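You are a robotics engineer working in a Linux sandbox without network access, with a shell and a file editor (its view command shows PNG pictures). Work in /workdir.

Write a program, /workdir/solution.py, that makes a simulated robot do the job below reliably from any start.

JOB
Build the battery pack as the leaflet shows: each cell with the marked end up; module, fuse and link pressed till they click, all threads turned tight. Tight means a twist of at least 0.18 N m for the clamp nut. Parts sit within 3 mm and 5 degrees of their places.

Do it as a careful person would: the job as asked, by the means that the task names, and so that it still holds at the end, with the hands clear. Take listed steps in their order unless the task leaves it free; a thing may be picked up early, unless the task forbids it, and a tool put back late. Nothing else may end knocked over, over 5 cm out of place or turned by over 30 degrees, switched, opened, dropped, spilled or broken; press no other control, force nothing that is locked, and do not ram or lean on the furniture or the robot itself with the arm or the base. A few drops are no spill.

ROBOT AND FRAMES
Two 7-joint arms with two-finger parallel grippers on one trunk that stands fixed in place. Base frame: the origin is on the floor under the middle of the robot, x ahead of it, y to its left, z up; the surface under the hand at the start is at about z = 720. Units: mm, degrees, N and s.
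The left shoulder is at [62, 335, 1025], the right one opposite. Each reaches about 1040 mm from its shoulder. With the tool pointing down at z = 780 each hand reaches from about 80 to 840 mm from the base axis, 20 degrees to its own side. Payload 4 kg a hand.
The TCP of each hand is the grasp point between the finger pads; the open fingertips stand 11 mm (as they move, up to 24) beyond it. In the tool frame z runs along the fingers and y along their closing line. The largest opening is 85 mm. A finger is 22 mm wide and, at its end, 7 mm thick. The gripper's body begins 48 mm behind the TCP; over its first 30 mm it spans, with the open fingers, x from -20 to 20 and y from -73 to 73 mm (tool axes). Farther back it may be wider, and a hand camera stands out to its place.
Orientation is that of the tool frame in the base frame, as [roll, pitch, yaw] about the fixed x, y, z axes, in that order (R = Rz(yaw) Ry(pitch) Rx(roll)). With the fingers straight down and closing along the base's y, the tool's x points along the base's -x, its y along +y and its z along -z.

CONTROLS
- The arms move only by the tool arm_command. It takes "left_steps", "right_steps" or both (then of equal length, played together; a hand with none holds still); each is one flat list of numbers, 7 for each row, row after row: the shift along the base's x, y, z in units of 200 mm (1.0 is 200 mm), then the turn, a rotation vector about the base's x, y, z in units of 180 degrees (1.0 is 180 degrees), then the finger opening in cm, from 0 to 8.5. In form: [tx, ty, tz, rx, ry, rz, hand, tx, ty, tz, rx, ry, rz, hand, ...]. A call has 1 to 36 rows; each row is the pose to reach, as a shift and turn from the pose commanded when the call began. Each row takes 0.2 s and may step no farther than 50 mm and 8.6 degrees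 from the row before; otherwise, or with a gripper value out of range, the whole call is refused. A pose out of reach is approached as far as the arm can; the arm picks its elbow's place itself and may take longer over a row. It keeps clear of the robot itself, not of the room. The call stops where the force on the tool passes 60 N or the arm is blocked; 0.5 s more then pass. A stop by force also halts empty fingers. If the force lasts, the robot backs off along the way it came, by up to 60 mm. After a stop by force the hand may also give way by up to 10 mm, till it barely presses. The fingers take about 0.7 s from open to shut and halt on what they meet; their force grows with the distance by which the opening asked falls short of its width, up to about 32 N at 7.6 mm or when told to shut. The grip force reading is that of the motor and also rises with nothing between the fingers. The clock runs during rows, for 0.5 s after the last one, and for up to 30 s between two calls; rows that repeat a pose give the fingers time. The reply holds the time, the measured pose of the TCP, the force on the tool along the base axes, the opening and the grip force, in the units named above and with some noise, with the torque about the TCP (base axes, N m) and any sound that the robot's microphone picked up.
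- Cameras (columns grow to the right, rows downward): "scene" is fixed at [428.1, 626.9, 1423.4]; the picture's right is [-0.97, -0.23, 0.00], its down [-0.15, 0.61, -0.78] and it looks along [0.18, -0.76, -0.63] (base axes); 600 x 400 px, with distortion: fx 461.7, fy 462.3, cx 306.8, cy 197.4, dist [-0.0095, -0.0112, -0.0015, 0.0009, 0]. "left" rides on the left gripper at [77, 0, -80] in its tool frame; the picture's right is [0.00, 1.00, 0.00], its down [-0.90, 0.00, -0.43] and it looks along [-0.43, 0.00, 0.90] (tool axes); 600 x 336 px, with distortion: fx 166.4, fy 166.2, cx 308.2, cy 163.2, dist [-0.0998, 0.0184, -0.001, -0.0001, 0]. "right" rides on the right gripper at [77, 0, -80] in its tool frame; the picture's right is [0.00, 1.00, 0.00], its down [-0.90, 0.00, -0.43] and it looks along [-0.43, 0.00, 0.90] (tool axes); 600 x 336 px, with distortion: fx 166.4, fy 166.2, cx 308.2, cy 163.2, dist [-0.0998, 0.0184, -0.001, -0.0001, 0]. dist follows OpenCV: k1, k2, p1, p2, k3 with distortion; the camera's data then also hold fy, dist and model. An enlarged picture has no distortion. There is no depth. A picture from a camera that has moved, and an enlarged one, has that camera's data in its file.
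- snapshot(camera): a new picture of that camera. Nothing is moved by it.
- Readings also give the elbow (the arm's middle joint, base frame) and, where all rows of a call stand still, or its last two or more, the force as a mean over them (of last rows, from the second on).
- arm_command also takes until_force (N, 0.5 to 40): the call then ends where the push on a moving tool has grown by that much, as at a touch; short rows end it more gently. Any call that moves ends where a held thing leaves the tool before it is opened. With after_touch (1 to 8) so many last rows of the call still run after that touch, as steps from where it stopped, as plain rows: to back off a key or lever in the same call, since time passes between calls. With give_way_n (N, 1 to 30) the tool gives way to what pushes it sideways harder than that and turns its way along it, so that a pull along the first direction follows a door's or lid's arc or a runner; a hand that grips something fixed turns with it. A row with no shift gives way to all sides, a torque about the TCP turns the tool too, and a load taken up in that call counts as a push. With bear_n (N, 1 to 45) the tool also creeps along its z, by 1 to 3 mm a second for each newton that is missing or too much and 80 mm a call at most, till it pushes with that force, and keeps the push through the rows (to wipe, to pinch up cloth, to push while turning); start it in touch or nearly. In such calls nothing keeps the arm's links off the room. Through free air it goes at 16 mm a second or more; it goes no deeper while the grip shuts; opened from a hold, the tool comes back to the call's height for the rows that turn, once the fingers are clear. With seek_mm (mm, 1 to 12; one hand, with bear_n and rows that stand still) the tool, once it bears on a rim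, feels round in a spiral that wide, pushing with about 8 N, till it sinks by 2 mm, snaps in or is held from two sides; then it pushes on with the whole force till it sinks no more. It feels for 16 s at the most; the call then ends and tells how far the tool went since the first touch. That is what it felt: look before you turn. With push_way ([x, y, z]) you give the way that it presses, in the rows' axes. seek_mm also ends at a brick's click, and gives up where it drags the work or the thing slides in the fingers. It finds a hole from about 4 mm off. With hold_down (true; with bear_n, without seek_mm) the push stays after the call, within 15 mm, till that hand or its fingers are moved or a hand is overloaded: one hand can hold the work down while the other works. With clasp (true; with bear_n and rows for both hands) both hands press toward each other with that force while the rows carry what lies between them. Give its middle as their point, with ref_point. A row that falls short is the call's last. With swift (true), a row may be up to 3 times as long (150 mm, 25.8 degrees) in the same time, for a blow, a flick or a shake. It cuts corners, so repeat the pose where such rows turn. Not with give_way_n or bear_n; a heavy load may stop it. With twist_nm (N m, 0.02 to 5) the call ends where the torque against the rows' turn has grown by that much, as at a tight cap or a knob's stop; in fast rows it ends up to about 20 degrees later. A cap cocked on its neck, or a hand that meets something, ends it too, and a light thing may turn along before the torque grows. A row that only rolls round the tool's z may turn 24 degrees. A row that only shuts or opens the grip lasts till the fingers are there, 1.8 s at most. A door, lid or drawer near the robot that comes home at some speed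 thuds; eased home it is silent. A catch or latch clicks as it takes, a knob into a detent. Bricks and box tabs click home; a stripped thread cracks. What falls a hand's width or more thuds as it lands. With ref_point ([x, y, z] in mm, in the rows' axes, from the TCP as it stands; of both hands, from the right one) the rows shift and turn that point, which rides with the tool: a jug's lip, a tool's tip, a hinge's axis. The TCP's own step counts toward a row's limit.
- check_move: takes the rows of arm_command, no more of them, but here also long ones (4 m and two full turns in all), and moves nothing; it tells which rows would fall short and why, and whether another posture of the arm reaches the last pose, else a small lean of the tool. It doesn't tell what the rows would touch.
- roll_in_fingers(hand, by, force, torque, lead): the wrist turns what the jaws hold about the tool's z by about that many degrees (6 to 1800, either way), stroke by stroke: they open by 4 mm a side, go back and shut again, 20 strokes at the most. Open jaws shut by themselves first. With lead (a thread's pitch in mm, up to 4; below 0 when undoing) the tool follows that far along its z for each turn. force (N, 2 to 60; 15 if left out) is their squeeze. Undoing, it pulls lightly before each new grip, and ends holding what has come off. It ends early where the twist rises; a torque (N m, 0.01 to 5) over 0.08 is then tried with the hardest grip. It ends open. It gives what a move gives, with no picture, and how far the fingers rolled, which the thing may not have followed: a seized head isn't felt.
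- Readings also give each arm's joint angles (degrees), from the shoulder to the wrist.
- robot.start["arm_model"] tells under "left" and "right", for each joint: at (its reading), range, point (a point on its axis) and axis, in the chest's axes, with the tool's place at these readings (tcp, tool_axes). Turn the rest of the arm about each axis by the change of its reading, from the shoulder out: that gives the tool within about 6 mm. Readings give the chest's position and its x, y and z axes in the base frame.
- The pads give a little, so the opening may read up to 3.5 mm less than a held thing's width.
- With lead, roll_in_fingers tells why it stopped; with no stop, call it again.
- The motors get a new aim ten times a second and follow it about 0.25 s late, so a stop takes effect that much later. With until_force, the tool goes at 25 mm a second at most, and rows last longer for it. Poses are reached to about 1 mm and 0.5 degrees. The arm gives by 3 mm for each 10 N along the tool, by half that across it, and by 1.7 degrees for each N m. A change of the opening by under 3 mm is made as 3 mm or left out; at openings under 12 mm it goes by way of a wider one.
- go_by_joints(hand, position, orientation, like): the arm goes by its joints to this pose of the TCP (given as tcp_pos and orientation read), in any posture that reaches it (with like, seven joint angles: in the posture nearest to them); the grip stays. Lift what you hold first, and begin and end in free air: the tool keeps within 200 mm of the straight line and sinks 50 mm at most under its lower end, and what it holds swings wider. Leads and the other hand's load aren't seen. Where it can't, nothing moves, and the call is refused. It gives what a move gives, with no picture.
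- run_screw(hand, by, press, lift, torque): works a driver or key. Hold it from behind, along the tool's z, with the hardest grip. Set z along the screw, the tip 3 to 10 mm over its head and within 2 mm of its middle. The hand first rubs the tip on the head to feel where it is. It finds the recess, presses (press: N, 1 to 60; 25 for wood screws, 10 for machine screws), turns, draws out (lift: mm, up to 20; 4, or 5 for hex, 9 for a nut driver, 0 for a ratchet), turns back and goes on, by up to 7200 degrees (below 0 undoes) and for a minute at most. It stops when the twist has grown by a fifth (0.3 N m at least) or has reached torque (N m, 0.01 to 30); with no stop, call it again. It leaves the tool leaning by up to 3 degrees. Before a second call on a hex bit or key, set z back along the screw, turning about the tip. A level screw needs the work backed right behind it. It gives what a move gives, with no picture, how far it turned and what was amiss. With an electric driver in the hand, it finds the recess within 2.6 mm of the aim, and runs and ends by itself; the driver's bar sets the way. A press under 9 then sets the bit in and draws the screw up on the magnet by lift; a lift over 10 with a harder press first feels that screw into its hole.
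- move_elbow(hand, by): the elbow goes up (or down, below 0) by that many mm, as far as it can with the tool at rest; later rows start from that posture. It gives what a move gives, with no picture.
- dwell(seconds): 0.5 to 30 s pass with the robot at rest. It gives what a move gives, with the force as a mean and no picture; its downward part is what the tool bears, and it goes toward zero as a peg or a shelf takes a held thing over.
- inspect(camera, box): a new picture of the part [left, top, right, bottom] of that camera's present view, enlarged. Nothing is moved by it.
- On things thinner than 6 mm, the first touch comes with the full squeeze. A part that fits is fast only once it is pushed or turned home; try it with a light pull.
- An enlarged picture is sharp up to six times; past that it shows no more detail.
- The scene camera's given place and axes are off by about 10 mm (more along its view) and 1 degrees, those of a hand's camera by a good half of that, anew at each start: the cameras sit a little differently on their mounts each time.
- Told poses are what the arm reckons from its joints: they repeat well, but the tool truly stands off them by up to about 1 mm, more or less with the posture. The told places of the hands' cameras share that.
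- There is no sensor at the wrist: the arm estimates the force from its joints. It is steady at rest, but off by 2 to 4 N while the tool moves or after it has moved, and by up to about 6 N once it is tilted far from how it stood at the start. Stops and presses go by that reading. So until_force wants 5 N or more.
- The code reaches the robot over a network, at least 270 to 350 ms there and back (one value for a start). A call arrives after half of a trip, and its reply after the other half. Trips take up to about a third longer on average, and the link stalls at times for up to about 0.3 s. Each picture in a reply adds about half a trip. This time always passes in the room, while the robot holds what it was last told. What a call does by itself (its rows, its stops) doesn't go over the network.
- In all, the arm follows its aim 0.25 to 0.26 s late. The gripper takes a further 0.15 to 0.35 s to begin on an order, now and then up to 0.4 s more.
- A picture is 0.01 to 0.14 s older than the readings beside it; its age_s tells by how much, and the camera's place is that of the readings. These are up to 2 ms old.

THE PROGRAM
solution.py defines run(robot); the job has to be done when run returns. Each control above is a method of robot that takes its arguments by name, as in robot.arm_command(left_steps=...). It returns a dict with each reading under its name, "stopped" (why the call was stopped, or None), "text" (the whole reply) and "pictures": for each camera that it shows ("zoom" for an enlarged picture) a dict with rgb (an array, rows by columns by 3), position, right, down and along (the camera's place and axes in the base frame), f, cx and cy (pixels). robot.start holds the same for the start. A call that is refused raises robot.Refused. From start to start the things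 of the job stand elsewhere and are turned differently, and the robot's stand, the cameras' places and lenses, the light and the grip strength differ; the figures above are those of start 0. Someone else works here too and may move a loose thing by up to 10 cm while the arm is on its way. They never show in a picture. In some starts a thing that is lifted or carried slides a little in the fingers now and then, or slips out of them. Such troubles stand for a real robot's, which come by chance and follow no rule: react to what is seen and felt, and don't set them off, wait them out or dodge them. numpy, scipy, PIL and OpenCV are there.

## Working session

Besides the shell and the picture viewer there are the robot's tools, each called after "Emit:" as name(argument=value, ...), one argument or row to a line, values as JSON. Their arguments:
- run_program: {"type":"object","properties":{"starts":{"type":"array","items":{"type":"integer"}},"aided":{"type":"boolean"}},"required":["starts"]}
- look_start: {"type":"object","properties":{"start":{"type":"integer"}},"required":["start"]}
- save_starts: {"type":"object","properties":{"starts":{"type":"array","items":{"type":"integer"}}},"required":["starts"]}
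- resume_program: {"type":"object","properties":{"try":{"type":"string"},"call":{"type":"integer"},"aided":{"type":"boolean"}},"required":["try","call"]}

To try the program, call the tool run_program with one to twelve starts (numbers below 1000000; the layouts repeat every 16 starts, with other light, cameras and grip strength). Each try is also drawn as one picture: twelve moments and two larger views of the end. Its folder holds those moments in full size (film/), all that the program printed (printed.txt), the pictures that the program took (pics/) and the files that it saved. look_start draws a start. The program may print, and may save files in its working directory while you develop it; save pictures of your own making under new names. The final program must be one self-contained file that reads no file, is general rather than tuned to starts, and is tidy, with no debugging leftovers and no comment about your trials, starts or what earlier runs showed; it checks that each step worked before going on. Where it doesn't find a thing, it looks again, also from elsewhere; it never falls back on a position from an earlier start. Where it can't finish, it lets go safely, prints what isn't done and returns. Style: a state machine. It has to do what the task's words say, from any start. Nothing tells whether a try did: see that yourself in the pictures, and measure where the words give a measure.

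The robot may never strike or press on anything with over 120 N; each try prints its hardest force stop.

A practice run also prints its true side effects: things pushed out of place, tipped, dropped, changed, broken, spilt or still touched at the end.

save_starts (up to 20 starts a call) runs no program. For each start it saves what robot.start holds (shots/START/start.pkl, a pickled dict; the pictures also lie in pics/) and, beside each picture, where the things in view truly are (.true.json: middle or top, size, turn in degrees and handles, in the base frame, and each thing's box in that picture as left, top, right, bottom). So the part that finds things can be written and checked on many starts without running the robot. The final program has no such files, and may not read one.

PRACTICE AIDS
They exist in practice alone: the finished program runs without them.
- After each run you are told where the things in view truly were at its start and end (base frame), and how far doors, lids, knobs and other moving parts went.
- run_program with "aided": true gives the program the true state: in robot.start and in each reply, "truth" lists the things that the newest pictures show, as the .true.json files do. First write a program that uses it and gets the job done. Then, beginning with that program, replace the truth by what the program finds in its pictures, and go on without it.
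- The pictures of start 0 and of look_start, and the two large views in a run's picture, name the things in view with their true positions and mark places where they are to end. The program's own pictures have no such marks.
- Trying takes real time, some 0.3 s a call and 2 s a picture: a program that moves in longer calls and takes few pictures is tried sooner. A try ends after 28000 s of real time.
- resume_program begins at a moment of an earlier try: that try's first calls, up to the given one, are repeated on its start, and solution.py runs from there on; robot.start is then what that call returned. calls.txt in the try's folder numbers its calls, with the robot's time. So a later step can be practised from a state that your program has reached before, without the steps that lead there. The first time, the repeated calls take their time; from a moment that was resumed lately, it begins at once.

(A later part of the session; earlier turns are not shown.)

```bash
cd /workdir && cat src/g_build.py
```

```text
# ---------------------------------------------------------------- the state machine

CRUISE = TABLE + 118          # gripper and load cross the bench above this height
MOST_SETBACKS, MOST_CHOICES = 14, 60    # without a seat being done
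MOST_PRIES = 6
PITCH = 1.0

# Yaw, lean, aim in front of the label, and height of the poses from which a camera is calibrated.
LABEL_STATIONS = [(0, 10, 0, 880), (45, 25, 0, 890), (70, -10, 30, 880), (110, -35, 30, 880), (165, -25, 50, 880)]
# Position, yaw and lean of the left hand's poses for looking over the bench; the right hand mirrors them.
FRONT_STATIONS = [((600, 400, 910), 0, 0), ((600, 130, 910), 0, 0), ((650, 40, 890), 0, 10)]
BACK_STATIONS = [((620, 200, 910), 130, -15), ((640, 420, 910), 170, -15)]
OUTER_STATIONS = [((620, 570, 910), 120, -10), ((610, 560, 900), 20, 5)]


class Builder:
    """Each state is a method that returns the next state; a Setback leads to the state recover."""

    def __init__(self, robot):
        self.robot = robot
        self.hands = [Hand(robot, "left"), Hand(robot, "right")]
        self.world = World(self.hands)
        self.move = self.hand = self.held = None      # the move under way, its hand, and the part's pose in that
        self.seat = self.subject = None               # the seat being worked on, and the part to be examined next
        self.examined = set()
        self.doubtful = False                         # whether the held part may have missed its socket
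        self.setbacks = self.choices = self.done = self.surveys = self.retries = self.pries = 0

    def run(self):
        state = self.unfold
        while state:
            try:
                state = state()
            except (Setback, self.robot.Refused, ValueError, IndexError) as trouble:
                print(f"Setback in {state.__name__}: {trouble}")
                self.setbacks += 1
                if state == self.finish:
                    break
                state = self.recover if self.setbacks <= MOST_SETBACKS else self.finish
        undone = [seat.name for seat in self.world.seats if not seat.done]
        print("Not done: " + ", ".join(undone) if undone else "The battery pack is built.")

    # -- looking

    def look_from(self, hand, stations):
        """Wide views from the stations, which lie a little elsewhere on each round."""
        views, wander = [], 25 * np.sin(self.surveys * np.array([2.0, 2.7, 0.0]))
        for (x, y, z), yaw, lean in stations:
            hand.travel(pointing(wander + (x, y * hand.side, z), yaw * hand.side, lean), CRUISE)
            views.append(hand.look())
        return views

    def spot_cradle(self, hand, views):
        """Searches the views for the cradle, and goes to the likeliest places till it can read the label."""
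        area = grid(spaced(480, 820, 4), spaced(-340, 340, 4))
        turns = [frame(yaw=yaw) for yaw in spaced(-45, 45, 5)]
        found = [entry for view in views for entry in search(CRADLE, [view], area, [(PLATE, turns)], 2)]
        found += [(0.6, self.world.cradle.pose)] if self.world.cradle else []
        for _, pose in sorted(found, key=lambda entry: -entry[0])[:4]:
            hand.travel(hand.viewpoint(pose[:3, 3], 0, 10, 880), CRUISE)
            view = hand.look(apply(pose, LABEL_CORNERS * [2, 1.55, 1]))
            for sighting in (sight_label(view, pose @ frame(y=aside)) for aside in (0, -48, 48)):
                if unmistakable(sighting):
                    return Part(CRADLE, sighting[0])
        raise Setback("the cradle was not seen")

    def calibrate(self, hand, label_views, tip_views):
        """Finds where the hand's camera truly sits, and how much higher the arm stands than it reckons."""
        camera, pose = hand.camera, self.world.cradle.pose
        for tips in [[]] + [tip_views] * 3:
            found = [(view, sight_label(view, pose)) for view in label_views]
            found = [(view, sighting[1]) for view, sighting in found if sighting]
            if len(found) < 3:
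                raise Setback("the cradle's label could not be read")
            pose = fit_camera(camera, found, pose, tips)
            for view in label_views:
                view.refresh()
        camera.rise = LABEL_HEIGHT - pose[2, 3]
        hand.aim, self.world.cradle.pose = hand.pose, shifted(pose, UP * camera.rise)
        hand.calibrated = True

    def sight_cradle(self, hand, tool):
        """Measures the cradle's pose anew, from near this tool pose where the fingers leave the label in view."""
        near = self.world.cradle.pose.copy()
        near[2, 3] = LABEL_HEIGHT
        screens = [(np.eye(4), gripper_boxes(max(hand.opening, hand.width))[:11])]
        screens += [(self.held, bounds(self.move.part.kind.corners))] if self.holding else []
        steps = grid(spaced(-160, 40, 40), spaced(-120, 120, 40), [0], [0], [0], spaced(-80, 80, 40))
        poses = np.array([hand.within_reach(stepped(tool, step)) for step in steps])
        marks = np.array([readable_marks(hand.camera, inv(near) @ pose, screens) for pose in poses])
        costs = excess(-marks, -7, 1.5) + hand.strain(poses) + norm(steps / ([120] * 5 + [25]), axis=1)
        for _ in range(2):
            vantage = poses[np.argmin(costs + hand.misgivings(poses))]
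            hand.travel(vantage, CRUISE, self.load)
            view = hand.look(apply(near, LABEL_CORNERS))
            sighting = sight_label(view, near)
            if unmistakable(sighting) or sighting and norm(step_between(near, sighting[0])[[0, 1, 5]]) < 8:
                self.world.cradle.pose = fit_label(view, sighting[1], near)
                return
            costs += 5 * (norm(poses[:, :3, 3] - vantage[:3, 3], axis=1) < 50)
        raise Setback("the cradle is not where it was")

    def close_views(self, part):
        """Looks closely at a part from two sides."""
        hand = self.hands[bool(part.pose[1, 3] < 0)]
        self.call_up(hand, 85)
        around = part.pose[:3, 3] + grid(*[[-1, 1]] * 3) * ((130, 130, 10) if part.kind.long else (42, 42, 10))
        height, views = max(CRUISE + 30, part.pose[2, 3] + 80), []
        for yaw, lean in ((0, 15), (150, -25)):
            hand.travel(hand.viewpoint(part.pose[:3, 3], yaw * hand.side, lean, height), CRUISE)
            views.append(hand.look(around))
        return views

    def confirm(self, part, views, guess, play, reach=2.0):
        """The pose of a loose part as these close views show it."""
        pose, score, share = fit_part(part.kind, views, guess, play, reach)
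        if score + share < 0.55:
            self.world.ghosts.append(part)
            raise Setback(f"the {part.kind.name} is not where it was")
        return pose

    def check_hold(self):
        """Sees where the part sits in the fingers; it can slide and turn in the plane of the pads, and a nut rolls."""
        hand, kind = self.hand, self.move.part.kind
        if not self.holding:
            raise Setback(f"the {kind.name} has slipped out of the fingers")
        view = hand.look(apply(hand.pose @ self.held, kind.corners * ([2, 1.1, 2] if kind.long else 1.5)))
        best, least = None, -1.0
        for slide, turn, reach in ((0.5, 0.15, 2), (3.5, 0.5, 4), (3.5, 6, 4)):
            if least < (0.6 if kind is CELL else 1):
                play = [max(slide, 2 * (kind is NUT)), 0.1, slide, 0.05, turn, 0.05]
                pose, share = fit_outline(kind, [view], view.tool @ self.held, play, view.tool[:3, :3], reach)
                if best is None or share > max(least, 0.45):
                    best, least = pose, share + 0.15
        self.held = inv(view.tool) @ best

    # -- handling

    def other(self, hand):
        return self.hands[hand is self.hands[0]]

    def park(self, hand):
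        goal = pointing((400, 520 * hand.side, 1020), 30 * hand.side)
        if norm(hand.aim[:3, 3] - goal[:3, 3]) > 10:
            hand.travel(goal, CRUISE)

    def call_up(self, hand, opening):
        """Parks the other hand and sets this one's opening for its next move."""
        self.park(self.other(hand))
        hand.opening = opening

    @property
    def holding(self):
        return self.held is not None and self.hand.width > 6

    @property
    def load(self):
        """The held part's corners in the tool frame."""
        return apply(self.held, self.move.part.kind.corners) if self.holding else NO_POINTS

    @property
    def goal(self):
        """The tool pose at which the held part is in its seat."""
        return self.world.cradle.pose @ self.move.within @ inv(self.held)

    @property
    def height(self):
        """How far the held part is above its seat."""
        return self.hand.pose[2, 3] - self.goal[2, 3]

    @property
    def foot(self):
        """The held part's frame, shifted down to the level of its lowest point."""
        pose = self.hand.pose @ self.held
        return shifted(pose, UP * (apply(self.hand.pose, self.load)[:, 2].min() - pose[2, 3]))

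    def above(self, tool):
        """The pose over this one at which gripper and load clear all that is on the bench."""
        points = np.vstack([box_corners(gripper_boxes(self.hand.width)), self.load])
        return shifted(tool, UP * max(CRUISE - 6 - apply(tool, points)[:, 2].min(), 0))

    def reach_for(self, hand, tool, what, slack=1.5):
        """Lowers the open fingers round something, ready to stop at a touch."""
        if hand.feel(tool) and hand.pose[2, 3] > tool[2, 3] + slack:
            hand.shunned.append(tool)
            raise Setback(f"the fingers met something beside the {what}")

    def grasp(self, hand, grip, pose):
        """Shuts the fingers on the part that stands at this pose; they open again if it is not there."""
        off = step_between(np.eye(4), inv(pose @ grip.tool) @ hand.pose) * [1, 0, 1, 0, 1, 0]
        opening = hand.opening
        hand.set_opening(0)
        width = hand.width
        if not -4.5 < width - grip.width < 3:
            hand.set_opening(opening)
            hand.shunned.append(hand.aim)
            raise Setback(f"the fingers shut to {width:.0f} mm, not to {grip.width:.0f} mm")
        self.hand, self.held = hand, inv(grip.tool @ stepped(np.eye(4), off))

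    def let_go(self, stroke):
        hand, self.held = self.hand, None
        hand.set_opening(self.move.place.grip.width + stroke)
        hand.lift(HOVER)

    def settle(self):
        """Pushes the held part down lightly, rocking it unless it is nearly at the bottom."""
        if self.height > 2:
            self.hand.rock(self.foot, self.move.part.kind.size)
        else:
            self.hand.bear(9, [self.hand.aim] * 3, slant=0)

    def sticks(self):
        """Whether the held part is so firmly in its socket that a light pull begins to lift the pack."""
        hand, start = self.hand, self.hand.aim
        if self.height > self.move.seat.rim or norm((hand.pose - self.goal)[:2, 3]) > 10:
            return False
        hand.move(shifted(start, UP * 6), 3)
        if hand.reading("force")[2] > -3.5:
            return False
        hand.move(start, 3)
        self.settle()
        hand.ease()
        return True

    def set_fingertips(self, hold, margin=0.0):
        """Sets a hand's shut fingertips on a spot, which may be higher than supposed by the margin."""
        hand = hold.hand
        hand.opening = 0
        hand.travel(shifted(hold.tool, UP * HOVER), CRUISE)
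        hand.move(shifted(hold.tool, UP * (margin + 15)), 15)
        hand.feel(shifted(hold.tool, -UP * 4), shift=2.5)
        if not -4 < hand.pose[2, 3] - hold.tool[2, 3] < margin + 4:
            hand.shunned.append(hold.tool)
            raise Setback("the fingertips did not come down where they should")

    def roll(self, hand, seat, degrees, torque):
        """Turns a nut down till the torque is reached. Returns how far the fingers rolled, and whether it was."""
        rolled = 0.0
        while degrees - rolled > 90:
            hand.use("roll_in_fingers", by=degrees - rolled, force=20, torque=torque, lead=PITCH)
            stroke = abs(hand.reply["fingers rolled"])
            rolled += stroke
            seat.run_down += PITCH * stroke / 360
            if hand.reply["stopped"] or stroke < 5:
                text = hand.reply["text"]
                slipped_at = re.search(r"slip, at about ([\d.]+) N m", text)
                return rolled, float(slipped_at[1]) > 0.8 * torque if slipped_at else "torque asked for" in text
        return rolled, False

    # -- states

    def unfold(self):
        for hand in sorted(self.hands, key=lambda hand: hand.side * hand.aim[1, 3]):
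            hand.go_home()
        return self.survey

    def survey(self):
        """Looks over the bench with both hands, and calibrates their cameras on the first round."""
        world, views, thorough = self.world, [], self.surveys > 0
        for hand in self.hands:
            self.call_up(hand, 85)
            views += self.look_from(hand, FRONT_STATIONS)
            if not hand.calibrated:
                balance_colours(hand.camera, views[-3:])
            if hand is self.hands[0]:
                world.cradle = self.spot_cradle(hand, views[-2:])
            labels, tips = [], []
            for yaw, lean, ahead, height in LABEL_STATIONS[::2 if hand.calibrated else 1]:
                target = apply(world.cradle.pose, (-ahead, 0, 0))
                hand.travel(hand.viewpoint(target, yaw * hand.side, lean, height), CRUISE)
                views.append(hand.look())
                if not hand.calibrated:
                    labels.append(hand.look(apply(world.cradle.pose, LABEL_CORNERS * [2, 1.1, 1])))
                    tips.append(hand.look(apply(hand.pose, ROUND_FINGERTIPS)))
            if labels:
                self.calibrate(hand, labels, tips)
            views += self.look_from(hand, BACK_STATIONS + OUTER_STATIONS * thorough)
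        for view in views:
            view.refresh()
        world.take_stock(views, thorough)
        self.examined.clear()
        self.surveys += 1
        return self.choose

    def choose(self):
        world = self.world
        done = sum(seat.filled + seat.done for seat in world.seats)
        if done > self.done:
            self.done, self.setbacks, self.choices = done, 0, 0
        self.choices += 1
        seat = next((seat for seat in world.seats if not seat.done), None)
        if not seat or self.choices > MOST_CHOICES:
            return self.finish
        if seat.kind is NUT:
            seat = next((nut for nut in world.seats if nut.kind is NUT and not nut.filled), seat)
        self.seat = seat
        if seat.filled:
            return self.tighten if seat.kind is NUT else self.press_home
        if all(part.kind is not seat.kind for part in world.loose):
            return self.check_seat
        unseen = [part for part in world.loose if part not in self.examined and not part.plain_to_see]
        self.subject = next((part for part in unseen if part.kind is seat.kind), None)
        if not self.subject and seat.kind is NUT and world.posts_too_far():
< truncated lines 306-313 >
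        if self.move.part.kind is STRIP and self.pries < MOST_PRIES:
            return self.pry
        return self.draw_cradle if self.move.part is world.cradle else self.drag if self.move.dragged else self.fetch

    def examine(self):
        part = self.subject
        views = self.close_views(part)
        for view in views:
            self.world.bench.carve(view)
        part.pose = settled(part.kind, self.confirm(part, views, part.pose, resting_play(part.kind, part.pose), 4))
        self.examined.add(part)
        return self.choose

    def fetch(self):
        """Hovers over the part, measures its place once more, and picks it up."""
        pick, part = self.move.pick, self.move.part
        hand = pick.hand
        self.call_up(hand, pick.grip.width + PICK_STROKE)
        hand.travel(shifted(pick.tool, UP * HOVER), CRUISE)
        view = hand.look(np.vstack([part.points + shift for shift in grid([-14, 14], [-14, 14], [0])]))
        part.pose = self.confirm(part, [view], pick.pose, level_play(part.kind, pick.pose, 4, 6))
        step = step_between(pick.pose, part.pose)
        if norm(step[:3]) > 5 or norm(step[3:]) > 10:
            return self.choose
        tool = part.pose @ pick.grip.tool
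        hand.move(shifted(tool, UP * 45))
        self.reach_for(hand, tool, part.kind.name)
        self.grasp(hand, pick.grip, part.pose)
        hand.move(shifted(hand.aim, UP * HOVER), 10)
        return self.hand_over if self.move.meeting else self.insert if self.move.seat else self.set_down

    def hand_over(self):
        giving, taking = self.move.meeting
        giver, taker = giving.hand, taking.hand
        giver.travel(giving.pose @ inv(self.held), CRUISE, self.load)
        self.check_hold()
        cell = giver.pose @ self.held @ inv(giving.pose) @ taking.pose
        away = cell[:3, 2] * np.sign(taking.grip.tool[2, 3])
        taker.opening = taking.grip.width + 20
        taker.travel(shifted(cell @ taking.grip.tool, away * 110), CRUISE)
        try:
            taker.move(shifted(cell @ taking.grip.tool, away * 45))
            view = taker.look(apply(cell, CELL.corners * [3, 3, 1.3]))
            cell, share = fit_outline(CELL, [view], cell, [1, 1, 1, 0.3, 0.3, 0.05], cell[:3, :3])
            if share < 0.15:
                raise Setback("the cell is not in the giving hand")
            taker.move(shifted(cell @ taking.grip.tool, away * 35))
            if taker.feel(cell @ taking.grip.tool):
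                raise Setback("the taking hand met something")
            self.grasp(taker, taking.grip, cell)
            giver.set_opening(giving.grip.width + 20)
        finally:
            idle = self.other(self.hand)
            idle.move(shifted(idle.aim, away * (110 if idle is taker else -110)), 20)
            self.park(idle)
        return self.insert

    def set_down(self):
        hand, move = self.hand, self.move
        hand.travel(self.above(move.place.tool), CRUISE, self.load)
        self.check_hold()
        tool = move.place.pose @ inv(self.held)
        hand.move(shifted(tool, UP * 40), 20)
        hand.feel(shifted(tool, -UP * 1.5), force=6)
        if hand.pose[2, 3] > tool[2, 3] + 2.5 + 0.5 * self.retries and self.retries < 5:
            hand.shunned.append(move.place.tool)
            raise Setback(f"the {move.part.kind.name} came down on something")
        move.part.pose = move.place.pose
        self.let_go(PICK_STROKE)
        return self.recover if move.retreat else self.choose

    def drag(self):
        """Draws a part that cannot be gripped where it lies to where it can."""
        move, hand = self.move, self.move.pick.hand
        shift = (move.place.pose - move.pick.pose)[:3, 3]
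        self.call_up(hand, 0)
        self.set_fingertips(move.pick)
        hand.bear(7, [hand.aim] * 4 + hand.line(hand.aim, shifted(hand.aim, shift), 3))
        hand.ease()
        hand.lift(HOVER)
        self.setbacks += 1
        return self.unfold

    def pry(self):
        """Squeezes the strip off the clamp if it may be caught there; such a joint gives way only slowly."""
        strip, clamps = self.move.part, [part for part in self.world.loose if part.kind is CLAMP]
        plan = clamps and self.world.prying(strip, clamps[0])
        if not plan:
            return self.drag if self.move.dragged else self.fetch
        if clamps[0] not in self.examined:
            self.subject = clamps[0]
            return self.examine
        squeeze, hold, give = plan
        squeezer, holder = squeeze.hand, hold.hand
        self.move, self.pries = Move(strip, hold, hold, 0), self.pries + 1
        self.examined -= {strip, clamps[0]}
        self.call_up(squeezer, squeeze.grip.width + 2 * PICK_STROKE)
        holder.opening = hold.grip.width + PICK_STROKE
        for each in (squeeze, hold):
            each.hand.travel(shifted(each.tool, UP * HOVER), CRUISE)
            self.reach_for(each.hand, each.tool, "strip")
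        self.grasp(holder, hold.grip, hold.pose)
        squeezer.set_opening(squeeze.grip.width - 13)
        widths = [squeeze.grip.width - 2, squeezer.width]
        while widths[-1] > max(widths) - give and len(widths) < 45:
            squeezer.wait(4)
            widths.append(squeezer.width)
        squeezer.set_opening(squeeze.grip.width + 2 * PICK_STROKE)
        squeezer.lift(HOVER)
        self.park(squeezer)
        if widths[-1] < max(widths) - 4.5:
            return self.recover
        self.let_go(PICK_STROKE)
        return self.choose

    def draw_cradle(self):
        """Takes the cradle by its fuse socket and draws it over the mat."""
        move, cradle = self.move, self.world.cradle
        hand, grip = move.pick.hand, move.pick.grip
        self.call_up(hand, grip.width + PICK_STROKE)
        self.sight_cradle(hand, shifted(move.pick.tool, UP * 130))
        tool = cradle.pose @ grip.tool
        hand.travel(shifted(tool, UP * 90), CRUISE)
        hand.move(shifted(tool, UP * 45), 20)
        self.reach_for(hand, tool, "socket", 2)
        self.grasp(hand, grip, cradle.pose)
        stuck = hand.feel(shifted(hand.aim, (move.place.pose - cradle.pose)[:3, 3] * [1, 1, 0]), force=20)
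        cradle.pose = hand.pose @ self.held
        self.let_go(PICK_STROKE)
        self.sight_cradle(hand, shifted(hand.aim, UP * 70))
        if stuck:
            raise Setback("the cradle ran into something")
        return self.choose

    def insert(self):
        """Measures cradle and held part from just beside the seat, and lowers the part till it touches."""
        hand, seat = self.hand, self.move.seat
        self.sight_cradle(hand, self.above(self.goal))
        self.check_hold()
        within = self.world.spin_for(self.move, self.held)
        if within is not None:
            self.move.within = within
        elif norm(step_between(self.held, inv(self.move.place.grip.tool))) > 4:
            self.retries += 2
            raise Setback(f"the {seat.name} has slid too far in the fingers")
        tool = self.goal
        hand.travel(hand.within_reach(self.above(tool), LONGEST_REACH), CRUISE - 8, self.load)
        hand.move(shifted(tool, UP * max(seat.rim + 12, min(self.height, 55))), 20)
        hand.clicked = False
        if not hand.feel(shifted(tool, UP * (seat.rim + 2.5))):
            hand.feel(shifted(tool, -UP * 2), force=8, shift=1.5)
        if not self.holding or self.height > seat.rim + 4:
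            hand.shunned.append(tool)
            raise Setback(f"the {seat.name} met something over its seat")
        return self.work_in

    def work_in(self):
        """Rocks the part under a light push, and feels round for the way in if that is not enough."""
        hand, cradle, seat = self.hand, self.world.cradle, self.move.seat
        mouth, strayed = max(seat.mouth, self.height - (seat.rim - seat.mouth) - 0.7), np.zeros(3)
        self.settle()
        if self.height > mouth and not hand.clicked:
            hand.bear(9, [hand.aim] * 2, slant=0, seek_mm=4 if seat.kind is CELL or seat.kind.long else 2.5)
            strayed = (hand.pose - self.goal)[:3, 3] * [1, 1, 0]
            cradle.pose = shifted(cradle.pose, 0.8 * strayed)
            self.settle()
        hand.ease()
        entered = (-3.8 if seat.kind is NUT else -6) < self.height < mouth
        if seat.kind in PUSH_FITS:
            self.doubtful = norm(strayed) > 3.3 or not entered
            return self.press
        if not entered:
            hand.shunned.append(self.goal)
            raise Setback(f"the {seat.name} stopped {self.height:.1f} mm over its seat")
        return self.screw_on if seat.kind is NUT else self.release

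    def screw_on(self):
        """Runs a nut down to just above the strip; run further, it would lever up the other end."""
        self.held = None
        self.roll(self.hand, self.move.seat, 4.3 * 360, torque=0.06)
        return self.release

    def tighten(self):
        """One hand holds the cradle down while the other turns its nut tight."""
        world = self.world
        hand = next(hand for hand in self.hands if not world.nut_of(hand).fast)
        holder, seat = self.other(hand), world.nut_of(hand)
        self.call_up(hand, GRIPS[NUT][0].width + PICK_STROKE)
        turning = Planner(self.hands, NUT, world.bench.wood).places(world.pose_of(seat), hand.side)
        if not turning:
            raise Setback(f"the {seat.name} is out of reach")
        within = inv(world.cradle.pose) @ turning[0].tool
        self.sight_cradle(hand, hand.within_reach(shifted(turning[0].tool, UP * 50)))
        tool = world.cradle.pose @ within
        hand.travel(hand.within_reach(shifted(tool, UP * 30), LONGEST_REACH), CRUISE - 8)
        self.set_fingertips(world.fingertip_hold([holder], apply(world.cradle.pose, (-22, 106 * holder.side, 0))))
        holder.bear(20, [holder.aim] * 8, hold_down=True)
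        self.reach_for(hand, tool, seat.name, 2)
        rolled, seat.fast = self.roll(hand, seat, 5 * 360, torque=0.3)
        hand.lift(30)
        holder.ease()
        holder.lift(HOVER)
        if not seat.fast:
            raise Setback(f"the {seat.name} does not get tight")
        if rolled > 150:
            world.nut_of(holder).fast = False
        return self.choose

    def press(self):
        """Presses the held part into its socket; a leaning hand, which turns under load, only sets it firmly."""
        hand, seat = self.hand, self.move.seat
        hand.press((12, 18) if abs(self.move.place.grip.lean) > 30 else (12, 17, 22, 27, 32), self.goal, self.foot)
        if not hand.clicked:
            self.check_hold()
            if self.doubtful or angle((hand.pose @ self.held)[:3, 2], UP) > 7:
                hand.shunned.append(self.goal)
                self.retries += 1
                raise Setback(f"the {seat.name} has not clearly gone into its socket")
        return self.release

    def release(self):
        hand, seat, part = self.hand, self.move.seat, self.move.part
        part.pose = hand.pose @ (inv(self.move.place.grip.tool) if self.held is None else self.held)
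        self.let_go(RELEASE_STROKE if seat.kind is not NUT else PICK_STROKE)
        view = hand.look(apply(part.pose, part.kind.corners * ([2, 1.3, 2] if part.kind.long else [2, 2, 1.2])))
        if part.kind is CLAMP and norm(overhang(view, part.pose)) > 18:
            part.pose = shifted(part.pose, overhang(view, part.pose))
            self.examined.discard(part)
            return self.choose
        self.world.loose.remove(part)
        seat.fast = seat.kind in PUSH_FITS and hand.clicked
        seat.filled |= stands_at(part.kind, [view], part.pose) or seat.fast or seat.kind is CELL
        return self.choose if seat.filled else self.check_seat

    def check_seat(self):
        """Looks closely at the seat: its part is in it, lies askew on it and counts as loose, or is gone."""
        seat = self.seat
        part = Part(seat.kind, shifted(self.world.pose_of(seat), UP * min(seat.mouth / 2, 2)))
        views = self.close_views(part)
        seat.filled = stands_at(part.kind, views, part.pose)
        if not seat.filled:
            seat.run_down = 0.0
            lean = 2 if part.kind.long else 8
            part.pose, share = fit_outline(part.kind, views, part.pose, [3, 3, 5, lean, 8, lean / 2], reach=4)
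            if share < 0.45:
                raise Setback(f"the {seat.name} is not in its seat")
            self.world.loose.append(part)
            self.examined.add(part)
        return self.choose

    def press_home(self):
        """Presses on the top of a part with shut fingers till it clicks, or has twice been felt to be home."""
        world, seat = self.world, self.seat
        hold = world.fingertip_hold(self.hands, Part(seat.kind, world.pose_of(seat)).top)
        hand = hold.hand
        self.call_up(hand, 0)
        self.sight_cradle(hand, shifted(hold.tool, UP * 110))
        hold = world.fingertip_hold([hand], Part(seat.kind, world.pose_of(seat)).top)
        hand.clicked = False
        self.set_fingertips(hold, seat.rim)
        hand.press((20, 32, 45), hand.pose, hand.pose @ frame(z=tip_length(0)))
        seat.felt_home += hand.pose[2, 3] < hold.tool[2, 3] + 1.5
        hand.lift(HOVER)
        seat.fast = hand.clicked or seat.felt_home > 1
        if not seat.fast:
            hand.shunned.append(hold.tool)
        return self.choose if seat.fast else self.check_seat

    def recover(self):
        """Lifts the hands clear. A part still held is tried once more or put down; then the robot looks round."""
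        if not self.holding:
            self.held = None
        for hand in self.hands:
            hand.ease()
        if self.holding and self.move.seat and self.move.seat.kind in PUSH_FITS and self.sticks():
            self.move.seat.filled = True
            return self.release
        for hand in self.hands:
            if hand.aim[2, 3] < CRUISE + 30:
                hand.lift(CRUISE + 40 - hand.aim[2, 3])
        if self.holding:
            self.retries += 1
            receiver = self.hand is self.move.place.hand
            if self.retries < 3 and self.move.seat:
                return self.insert if receiver else self.hand_over
            move = self.world.move_aside(self.move.part, picks=[self.move.place if receiver else self.move.pick])
            self.move = move or Move(self.move.part, self.move.pick, self.move.pick, 0)
            self.move.retreat = True
            return self.set_down
        for hand in self.hands:
            hand.back_off()
        return self.unfold

    def finish(self):
        """Clears the hands; a part still held is first lowered till it stands on something."""
        if self.holding:
            self.hand.feel(shifted(self.hand.aim, UP * (TABLE - self.hand.aim[2, 3])), force=6)
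            self.let_go(PICK_STROKE)
        for hand in self.hands:
            self.park(hand)
        return None


def run(robot):
    Builder(robot).run()
```

```bash
cd /workdir && cat src/d_hand.py; cat tools/lg.sh
```

```text
# ---------------------------------------------------------------- one arm with its gripper and camera

UPPER_ARM, FOREARM, WRIST_TO_TCP = 420.8, 314.4, 309.5
LONGEST_REACH = 727.0
ELBOW_SWINGS = np.arange(0.0, 61.0, 10.0)
ROW_SHIFT, ROW_TURN, MOST_ROWS = 45.0, 8.0, 36
# A hand that pushes down gives like a spring, upward and away from its shoulder.
STIFFNESS, SLANT = 1.6, 0.45


def swing_and_twist(pose):
    """The tool's tilt from straight down as a rotation vector, and its turn about its own axis."""
    tilt = unit(np.cross(-UP, pose[:3, 2])) * angle(-UP, pose[:3, 2])
    upright = stepped(pose, np.r_[0, 0, 0, -tilt])
    return tilt, heading(upright) + 180


class Hand:
    def __init__(self, robot, name):
        self.robot, self.name = robot, name
        self.side = 1 if name == "left" else -1
        self.shoulder = np.array([62.0, 335.0 * self.side, 1025.0])
        self.reply = robot.start
        self.aim = self.told_pose       # the pose last commanded
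        self.opening = min(self.width, 85.0)
        self.camera = Camera(robot.start["pictures"][name], self.aim)
        self.calibrated = False
        self.clicked = False
        self.shunned = []               # tool poses at which something went wrong

    def call(self, control, **arguments):
        reply = getattr(self.robot, control)(**arguments)
        self.clicked |= bool(re.search("heard:.*(click|snap)", reply["text"]))
        return reply

    def reading(self, key):
        return self.reply[f"{self.name}_{key}"]

    @property
    def told_pose(self):
        return frame(*self.reading("tcp_pos"), *self.reading("orientation"))

    @property
    def pose(self):
        return self.camera.true_tool(self.told_pose)

    @property
    def width(self):
        return self.reading("width")

    @property
    def outward(self):
        """The level direction from the shoulder to the tool."""
        return unit((self.aim[:3, 3] - self.shoulder) * [1, 1, 0])

    # -- what the arm can reach

    def wrist_joints(self, poses):
        """Reach, and joints 5 to 7 for each swing of the elbow, at each of these tool poses."""
        along, closing = poses[:, None, :3, 2], poses[:, None, :3, 1]
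        arm = poses[:, None, :3, 3] - WRIST_TO_TCP * along - self.shoulder
        reach = norm(arm, axis=-1, keepdims=True)
        way, length = arm / reach, np.clip(reach, 150, UPPER_ARM + FOREARM - 1)
        outward = self.side * unit(np.cross(UP, way))
        swings = np.radians(ELBOW_SWINGS)[:, None]
        aside = np.cos(swings) * self.side * np.cross(way, outward) + np.sin(swings) * outward
        ahead = (length ** 2 + UPPER_ARM ** 2 - FOREARM ** 2) / (2 * length)
        elbow = ahead * way + np.sqrt(UPPER_ARM ** 2 - ahead ** 2) * aside
        forearm = unit(length * way - elbow)
        hinge = unit(np.cross(forearm, along))
        return (reach[:, 0, 0], angle_about(forearm, unit(np.cross(elbow, forearm)), hinge),
                angle(forearm, along), self.side * angle_about(along, hinge, -closing))

    def strain(self, poses, unwound=False):
        """How awkward each pose is for the arm: 0 is easy, 1 is near a limit, over 4 out of reach."""
        reach, fifth, sixth, seventh = self.wrist_joints(np.asarray(poses))
        if unwound:
            seventh = np.unwrap(seventh, period=360, axis=0)
            seventh += 360 * np.round((self.reading("joint angles")[6] - seventh[0]) / 360)
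        wrist = (excess(np.abs(fifth), 80, 40) + excess(-sixth, -40, 12) + excess(sixth, 100, 7)
                 + excess(np.abs(seventh), 140, 15) + (ELBOW_SWINGS / 80) ** 2)
        stretch = excess(reach, 560, 250) + excess(reach, 690, 30) + excess(reach, 722, 3) + excess(-reach, -330, 35)
        return wrist.min(axis=1) + stretch + excess(-self.side * np.asarray(poses)[:, 1, 3], 90, 130)

    def misgivings(self, poses):
        """A penalty for each pose that is like one at which something went wrong."""
        return sum(0.8 * ((norm(poses[:, :3, 3] - bad[:3, 3], axis=1) < 10) & (dot(poses[:, :3, 0], bad[:3, 0]) > 0.94))
                   for bad in self.shunned)

    def within_reach(self, pose, most=LONGEST_REACH - 10):
        """The pose, drawn toward the shoulder at its height as far as the reach demands."""
        arm = pose[:3, 3] - WRIST_TO_TCP * pose[:3, 2] - self.shoulder
        over = norm(arm[:2]) - np.sqrt(max(most ** 2 - arm[2] ** 2, 1))
        return shifted(pose, -max(over, 0) * unit(arm * [1, 1, 0]))

    def can_follow(self, poses):
        every = int(np.ceil(len(poses) / MOST_ROWS))
        return "fall short" not in self.call("check_move", **self.rows(poses[::-every][::-1]))["text"]

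    # -- moving

    def rows(self, poses):
        rows, last, told = [], np.zeros(3), inv(self.camera.offset)
        for pose in poses:
            shift, turn = np.split(step_between(self.aim @ told, pose @ told), 2)
            last = min(turn, turn - 360 * unit(turn), key=lambda turn: norm(turn - last))
            rows += [*shift / 200, *last / 180, self.opening / 10]
        return {f"{self.name}_steps": [float(value) for value in rows]}

    def follow(self, poses, **options):
        """Plays the poses as rows. Returns why the arm stopped, or None."""
        for first in range(0, len(poses), MOST_ROWS):
            part = poses[first:first + MOST_ROWS]
            self.reply = self.call("arm_command", **self.rows(part), **options)
            stopped = self.reply["stopped"]
            if stopped:
                way = unit((part[-1] - self.aim)[:3, 3])
                reached = shifted(self.aim, way * dot(way, (self.pose - self.aim)[:3, 3]))
                self.aim = reached if "row's line" in stopped else self.pose
                return stopped
            self.aim = part[-1]
        return None

    def use(self, control, **arguments):
        self.reply = self.call(control, hand=self.name, **arguments)
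        self.aim = self.pose

    @staticmethod
    def line(start, goal, shift=ROW_SHIFT):
        step = step_between(start, goal)
        count = max(1, int(np.ceil(max(norm(step[:3]) / shift, norm(step[3:]) / ROW_TURN))))
        return [stepped(start, step * (row + 1) / count) for row in range(count)]

    def play(self, poses):
        """Follows poses through free air, where the readings also tell what has truly been commanded."""
        stopped = self.follow(poses)
        if stopped:
            raise Setback(f"the {self.name} arm was held up: {stopped}")
        error = step_between(self.aim, self.pose)
        self.aim = stepped(self.aim, error * (1 if norm(error) > 2.5 else 0.35))

    def move(self, goal, shift=ROW_SHIFT):
        """A straight move through free air."""
        self.play(self.line(self.aim, goal, shift))

    def lift(self, height):
        self.move(self.within_reach(shifted(self.aim, UP * height), LONGEST_REACH), 8)

    def feel(self, goal, force=8, shift=4.5):
        """A slow straight move that ends at a touch. Tells whether there was one."""
        return bool(self.follow(self.line(self.aim, goal, shift), until_force=force))

    def bear(self, force, poses, slant=SLANT, **options):
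        """Pushes down with this force while following the poses. The slant keeps the push upright."""
        way = -UP - slant * self.outward
        if not self.follow(poses, bear_n=force, push_way=unit(way).tolist(), **options):
            sprung = self.reading("force")[2] / (STIFFNESS * (1 - SLANT * slant))
            self.aim = shifted(self.aim, way * (self.aim[2, 3] - self.pose[2, 3] + sprung))
            if "seek_mm" in options:
                self.aim[:2, 3] = self.pose[:2, 3]

    def rock(self, foot, size):
        """Tilts a held part to and fro about its foot under a light push, which walks it in where it jams."""
        tilts = [np.r_[0, 0, 0, way * min(1.5, 60 / span) * axis]
                 for axis, span in zip(foot[:3, :2].T, size[1::-1]) for way in (1, 1, -1, -1) * 2]
        poses = [stepped(foot, tilt) @ inv(foot) @ self.aim for tilt in tilts] + [self.aim] * 3
        self.bear(8, [shifted(pose, -1.2 * self.outward) for pose in poses], slant=0)

    def ease(self):
        """Takes the push off and leaves the tool where it stands."""
        self.follow(self.line(self.aim, self.pose, 5))

    def press(self, forces, goal, foot):
        """Pushes with one force after the other till there is a click.

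        The wrist gives under the load; it is turned back about the foot to the orientation of the goal.
        """
        for force in forces:
            if not self.clicked:
                turn = np.clip(step_between(self.pose, goal) * [0, 0, 0, 1, 1, 0], -2, 2)
                self.bear(force, [stepped(foot, turn) @ inv(foot) @ self.aim] * 12)
        self.ease()

    def wait(self, seconds):
        self.reply = self.call("dwell", seconds=seconds)

    def set_opening(self, opening):
        self.opening = float(np.clip(opening, 0, 85))
        self.follow([self.aim])

    def routes(self, goal, floor, load):
        """Paths to the goal on which gripper and load cross above the floor, the easiest first."""
        points = np.vstack([box_corners(gripper_boxes(max(self.opening, self.width))), load])
        tilt, twist = swing_and_twist(self.aim)
        last_tilt, last_twist = swing_and_twist(goal)
        turn = (last_twist - twist + 180) % 360 - 180
        step, found = goal[:3, 3] - self.aim[:3, 3], []
        for turn in (turn, turn - np.copysign(360, turn)):
            count = int(np.ceil(max(norm(step) / 40, np.hypot(turn, norm(last_tilt - tilt)) / 7.5, 1)))
            path = [self.aim]
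            for share in np.linspace(0, 1, count + 1):
                pose = pointing(self.aim[:3, 3] + share * step, twist + share * turn)
                pose = stepped(pose, np.r_[0, 0, 0, tilt + share * (last_tilt - tilt)])
                pose = shifted(pose, UP * max(floor - apply(pose, points)[:, 2].min(), 0))
                path += self.line(path[-1], self.within_reach(pose, LONGEST_REACH), 30 if share == 0 else ROW_SHIFT)
            path += self.line(path[-1], goal, 20)
            found.append((self.strain(path, unwound=True).max() + count / 30, path[1:]))
        return [path for _, path in sorted(found, key=lambda route: route[0])]

    def travel(self, goal, floor, load=NO_POINTS):
        """Goes up, across and down to the goal; by way of home if the arm's posture allows no other route."""
        path = next(filter(self.can_follow, self.routes(goal, floor, load)), None)
        if not path:
            self.back_off()
            self.go_home()
            path = next(filter(self.can_follow, self.routes(goal, floor, load)), None)
        if not path:
            self.shunned.append(goal)
            raise Setback(f"the {self.name} arm has no way to {goal[:3, 3].round()}")
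        self.play(path + [goal] * 2)

    def back_off(self):
        """Goes up and toward the robot, well clear of the bench."""
        x, _, z = self.aim[:3, 3]
        self.move(self.within_reach(shifted(self.aim, UP * max(900 - z, 0))), 20)
        self.move(self.within_reach(shifted(self.aim, (min(520 - x, 0), 0, max(1000 - self.aim[2, 3], 0)))))

    def go_home(self):
        self.use("go_by_joints", position=[480, 330 * self.side, 1040], orientation=[180, 0, 180 + 40 * self.side],
                 like=[-15, 30, -20, 80, 10, 75, 120])

    # -- looking

    def viewpoint(self, target, yaw, lean, height, aside=10.0):
        """Tool pose at this height from which the target lies that many degrees off the camera's axis."""
        pose = pointing((0, 0, height), yaw, lean)
        eye = pose @ self.camera.on_tool
        sight = (eye @ frame(roll=aside))[:3, 2]
        spot = eye[:3, 3] + sight * (target[2] - eye[2, 3]) / sight[2]
        return self.within_reach(shifted(pose, target - spot))

    def look(self, points=None):
        """An enlarged picture that takes in these points, or all that the fingers leave free."""
        box = [100, 0, 500, 225] if points is None else self.camera.box_round(self.pose, points)
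        picture = self.call("inspect", camera=self.name, box=[float(edge) for edge in box])["pictures"]["zoom"]
        return View(picture, self.camera, self.width)

#!/bin/bash
# lg.sh RUNGLOB FROMCALL [TOCALL]: compact log
f=$(ls -d /workdir/runs/$1*/log.txt | head -1)
python3 - $f ${2:-0} ${3:-99999} <<'P'
import sys,re
n=0
for l in open(sys.argv[1]):
    k=re.search(r'#(\d+)',l)
    if k: n=int(k.group(1))
    if int(sys.argv[2])<=n<=int(sys.argv[3]):
        l=re.sub(r'(left|right) joints allow a turn about the tool.s z of: \[.*?\]( \|)?','',l.rstrip()); l=re.sub(r' +',' ',l).replace('[ ','[').replace(' ]',']').replace("'",'').replace('the force on the tool changed by as much as was asked','TOUCH').replace('until_force: ','uf'); l=re.sub(r'; the commanded pose[^|]*','',l); l=re.sub(r'stopped in row (\d+) \(\w+ hand\)',r'STOP\1',l)
        print(l[:330])
P
```

```bash
cd /workdir && cat src/b_parts.py
```

```text
# ---------------------------------------------------------------- the parts' shapes

# Hue range, saturation range and value range of each colour once the mat has its known tint.
COLOURS = {
    "red": ((-20, 11), (0.42, 1), (0.1, 2)), "orange": ((11, 33), (0.6, 1), (0.2, 2)),
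    "yellow": ((40, 66), (0.6, 1), (0.07, 2)), "wood": ((22, 50), (0.25, 0.6), (0.25, 2)),
    "green": ((95, 175), (0.28, 1), (0.1, 2)), "blue": ((216, 243), (0.4, 1), (0.16, 2)),
    "purple": ((246, 295), (0.3, 1), (0.12, 2)), "mat": ((190, 228), (0.2, 0.5), (0.33, 2)),
    "pale": ((-60, 300), (0, 0.2), (0.36, 2)), "dark": ((-60, 300), (0, 1), (0, 0.3)),
}
COLOUR_CODE = {name: code for code, name in enumerate(COLOURS, 1)}
VIVID = [COLOUR_CODE[name] for name in ("red", "orange", "yellow", "green", "blue", "purple")]
MAT_TINT = np.array([110.0, 140.0, 165.0])


class Solid:
    """An upright convex prism of one colour."""

    def __init__(self, outline, bottom, top, colour):
        self.outline, self.bottom, self.top, self.colour = np.array(outline, float), bottom, top, colour
        self.corners = np.array([(*point, z) for z in (bottom, top) for point in self.outline])
        self.sides = np.roll(self.outline, -1, axis=0) - self.outline
        flanks = unit(np.c_[self.sides[:, 1], -self.sides[:, 0]])
        self.normals = np.vstack([np.c_[flanks, np.zeros(len(flanks))], UP, -UP])
        self.offsets = np.r_[dot(flanks, self.outline), top, -bottom]

    def depth(self, points):
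        """How deep the points lie in the solid; negative outside."""
        return (self.offsets - points @ self.normals.T).min(axis=1)

    def entry(self, eye, rays):
        """After how many of its lengths each ray from the eye enters the solid; infinite if it misses."""
        slope = rays @ self.normals.T
        cuts = (self.offsets - self.normals @ eye) / np.where(np.abs(slope) < 1e-9, 1e-9, slope)
        enter, leave = np.where(slope < 0, cuts, 0).max(axis=1), np.where(slope < 0, np.inf, cuts).min(axis=1)
        return np.where(enter < leave, enter, np.inf)

    def grazed(self, eye, rays):
        """Whether each ray from the eye meets the solid so slantwise that this mirrors what lies beyond."""
        points = eye + np.minimum(self.entry(eye, rays), 1e3)[:, None] * rays
        faces = np.argmin(self.offsets - points @ self.normals.T, axis=1)
        return (self.depth(points) > -0.01) & (dot(self.normals[faces], unit(rays)) > -0.3)

    def skin(self, gap, inset=0.0):
        """Points on the surface with their normals, at least inset from the rims."""
        lengths = np.r_[0, np.cumsum(norm(self.sides, axis=1))]
        along = spaced(0, lengths[-1], gap)[:-1] + inset if inset or len(self.sides) > 4 else np.concatenate(
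            [spaced(low, high, gap)[:-1] for low, high in zip(lengths, lengths[1:])])
        side = np.minimum(np.searchsorted(lengths, along, "right") - 1, len(self.sides) - 1)
        rim = self.outline[side] + unit(self.sides[side]) * (along - lengths[side])[:, None]
        heights = spaced(self.bottom + inset, self.top - inset, gap) if self.top - self.bottom >= 2 * inset else []
        face = grid(*[spaced(low + inset, max(high - inset, low + inset), gap)
                      for low, high in zip(self.outline.min(axis=0), self.outline.max(axis=0))])
        face = face[(self.offsets[:-2] - face @ self.normals[:-2, :2].T).min(axis=1) > inset - 0.01]
        layers = [(rim, z, self.normals[side]) for z in heights]
        layers += [(face, self.top, [UP] * len(face)), (face, self.bottom, [-UP] * len(face))]
        return (np.vstack([np.c_[flat, np.full(len(flat), z)] for flat, z, _ in layers]),
                np.vstack([np.reshape(normals, (-1, 3)) for _, _, normals in layers]))


def block(length, width, bottom, top, colour, x=0.0, y=0.0):
    corners = np.array([(-1, -1), (1, -1), (1, 1), (-1, 1)]) * (length / 2, width / 2)
    return Solid(corners + (x, y), bottom, top, colour)


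def rod(diameter, bottom, top, colour, x=0.0, y=0.0):
    turns = np.radians(np.arange(0, 360, 15))
    return Solid(np.c_[np.cos(turns), np.sin(turns)] * diameter / 2 + (x, y), bottom, top, colour)


@dataclass(eq=False)
class Kind:
    """What a part looks like. Its frame has z up when it is built in; the first solid is its body."""
    name: str
    solids: list
    period: float = 180.0                       # it is the same after this turn about z; 0 if it is round
    holes: list = field(default_factory=list)   # upright holes, as solids
    gap: float = 4.0                            # spacing of the points whose colours are compared
    buried: float = -np.inf                     # below this level it may be hidden in a hole
    rests: list = field(default_factory=list)   # how it is found lying: pitch, and height over the table
    lookalikes: list = field(default_factory=lambda: [np.eye(4)])   # turns that leave its outline the same
    pins: bool = False                          # whether the solids after its body are pins

    @property
    def colour(self):
        return self.solids[0].colour

    @cached_property
    def corners(self):
        return np.vstack([solid.corners for solid in self.solids])

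    @cached_property
    def points(self):
        """Points all over the part, for keeping the gripper clear of it."""
        return np.vstack([solid.skin(4.0)[0] for solid in self.solids])

    @cached_property
    def spots(self):
        """Points of known colour on the outside, their normals and their colour codes."""
        found = []
        for solid in (solid for solid in self.solids if solid.colour):
            points, normals = solid.skin(min(self.gap, np.ptp(solid.corners, axis=0).max() / 5), 1.5)
            covered = [other.depth(points + normals * 0.3) > 0 for other in self.solids if other is not solid]
            covered += [hole.depth(points) > -1.5 for hole in self.holes]
            keep = ~np.any(covered + [np.zeros(len(points), bool)], axis=0)
            found.append(np.c_[points, normals, np.full(len(points), COLOUR_CODE[solid.colour])][keep])
        found = np.vstack(found)
        return found[:, :3], found[:, 3:6], found[:, 6].astype(int)

    @cached_property
    def halo(self):
        """Points a little way off the body, where its colour must not show when seen across their normals."""
        points, normals = self.solids[0].skin(2 * self.gap)
        points = points + 6 * normals
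        keep = np.all([solid.depth(points) < -3 for solid in self.solids if solid.colour], axis=0)
        if self.size[2] < 2:
            return points[keep & (normals[:, 2] == 0)], normals[keep & (normals[:, 2] == 0)] * 0.55
        return points[keep], normals[keep]

    @cached_property
    def spins(self):
        return np.array([frame(yaw=yaw) for yaw in np.arange(0, 360, self.period or 15)])

    @cached_property
    def size(self):
        return np.ptp(self.solids[0].corners, axis=0)

    @property
    def long(self):
        return bool(self.size[1] > 100)

    def colours_along(self, eye, rays):
        """The code of the colour that each ray from the eye meets first; 0 for none. Pins mirror their body."""
        entries = [np.full(len(rays), 1e9)] + [solid.entry(eye, rays) for solid in self.solids]
        codes = [COLOUR_CODE.get(self.colour if self.pins else solid.colour, 0) for solid in self.solids]
        return np.array([0] + codes)[np.argmin(entries, axis=0)]

    def turns(self, pitch):
        """The ways in which it can lie with this pitch, as far as they look different."""
        if not self.period and pitch % 180 == 0:
            return [frame(pitch=pitch)]
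        step = 4 if self.long else 15
        return [frame(pitch=pitch, yaw=yaw) for yaw in range(0, 180 if self.period == 180 else 360, step)]

    def stages(self, pose):
        """The pitches and heights at which it can be set down, those nearest to this pose first; a rod also lies."""
        level = sorted((rest for rest in self.rests[::-1] if rest[0] % 90 == 0), key=lambda rest: -rest[1])
        found = sorted(dict(level).items(), key=lambda rest: abs(rest[0] - angle(pose[:3, 2], UP)))
        return found + [(90, self.size[0] / 2)] * bool(self.size[2] > 2 * self.size[0] and not self.period)

    def clearance(self, pose):
        """How far its lowest point lies under its origin."""
        return -(self.corners @ pose[2, :3]).min()

    @cached_property
    def falls(self):
        """How it may lie after a fall, on the table or on other things: heights, and the turns to try at each."""
        pitches = np.arange(-180, 180, 30) if self.long or self.period == 360 else np.arange(0, 181, 18)
        lowest = {pitch: self.clearance(frame(pitch=pitch)) for pitch in pitches}
        return [(height, [turn for pitch in pitches if -4 < height - lowest[pitch] < 32 for turn in self.turns(pitch)])
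                for height in np.arange(min(lowest.values()), 46, 6.5)]


SLOT_Y = (np.arange(8) - 3.5) * 24.0
POSTS = (-107.0, 107.0)
ROW_X, POST_TOP, BLOCK_TOP, PLATE = 22.0, 79.0, 24.0, 12.0

CRADLE = Kind("cradle", period=360, gap=7, solids=[
    *[block(12, 21, -0.1, 0.1, "red", 0, y) for y in SLOT_Y[1::2]],
    *[block(0.2, 21, 8, 20, "red", 8, y) for y in SLOT_Y[1::2]],
    block(14, 26, 0, 10.8, "yellow", -25, -75), block(14, 36, 0, 12.6, None, -25, -12),
    block(11, 36, 0, 7.7, None, -25, 60), block(90, 240, -PLATE, -0.1, "dark", 2),
    block(28, 196, 0, BLOCK_TOP, None, ROW_X + 0.1),
    *[rod(5.8, 0, POST_TOP, None, ROW_X, y) for y in POSTS]])
CELL = Kind(
    "cell", period=0, gap=5, buried=-12, rests=[(0, 32.5), (0, 38.5), (180, 32.5), (180, 38.5)],
    solids=[rod(18.4, -23, 23, "green"), rod(18.4, 23, 30, "red"), rod(18.4, -30, -23, "dark"),
            rod(18.4, 30, 31.5, "green"), rod(18.4, -32.3, -30, "green"), rod(15.3, 31.5, 31.7, "red"),
            rod(6.4, 31.7, 32.5, None), rod(13.8, -32.5, -32.3, "pale")])
CLAMP = Kind(
    "clamp", gap=9, rests=[(0, 12.5)],
    solids=[block(26.8, 231.6, -2.5, 0, "orange"), block(26, 194.5, -12.7, -2.5, "orange")],
    holes=[*[rod(11, -13, 0, None, 0, y) for y in SLOT_Y], *[rod(7.2, -3, 0, None, 0, y) for y in POSTS]])
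STRIP = Kind(
    "contact strip", gap=7, rests=[(0, 4.5), (0, 14), (-24, 10.5), (24, 10.5), (-42, 10), (42, 10)],
    solids=[block(26.2, 231.8, -0.1, 0, "green"), block(26, 231.6, -1.6, -0.1, None), block(20, 15, 0, 12, "pale"),
            *[block(10, 34, 0, 0.1, None, 0, y) for y in (-72, -24, 24, 72)],
            *[rod(6, -4.5, -1.6, None, 0, y) for y in SLOT_Y]],
    holes=[rod(7.2, -1.6, 0, None, 0, y) for y in POSTS])
NUT = Kind(
    "nut", period=0, rests=[(0, 9.7)],
    solids=[rod(25.5, -4.8, 4.8, "purple"), rod(12, -9.8, -4.8, None)], holes=[rod(6.7, -10, 5, None)])
MODULE = Kind(
    "guard module", period=360, gap=3, rests=[(0, 8.3), (-35, 8.5), (35, 8.5)], lookalikes=[frame(), frame(yaw=180)],
    solids=[block(24, 46, -1.6, 0, "blue"), block(17, 24, 0, 9.1, None, 0, -6), block(17, 24, 9.1, 9.2, "pale", 0, -6),
            Solid([(-12, 23), (-12, 14), (-3, 23)], 0, 0.1, "pale"), block(5, 29.5, -8.4, -1.6, None)])
FUSE = Kind(
    "fuse", rests=[(90, 4.5)], lookalikes=[frame(), frame(roll=180)], pins=True,
    solids=[block(8.6, 28.6, -9.4, 9.4, "red"), *[block(0.8, 8, -20.5, -9.4, None, 0, y) for y in (-8, 8)]])
LINK = Kind(
    "link", rests=[(90, 6)], lookalikes=[frame(roll=roll) for roll in (0, 90, 180, 270)], pins=True,
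    solids=[block(11.2, 21.4, -10.5, 10.5, "yellow"), *[rod(3.6, -20.5, -10.5, None, 0, y) for y in (-5.5, 5.5)]])
```

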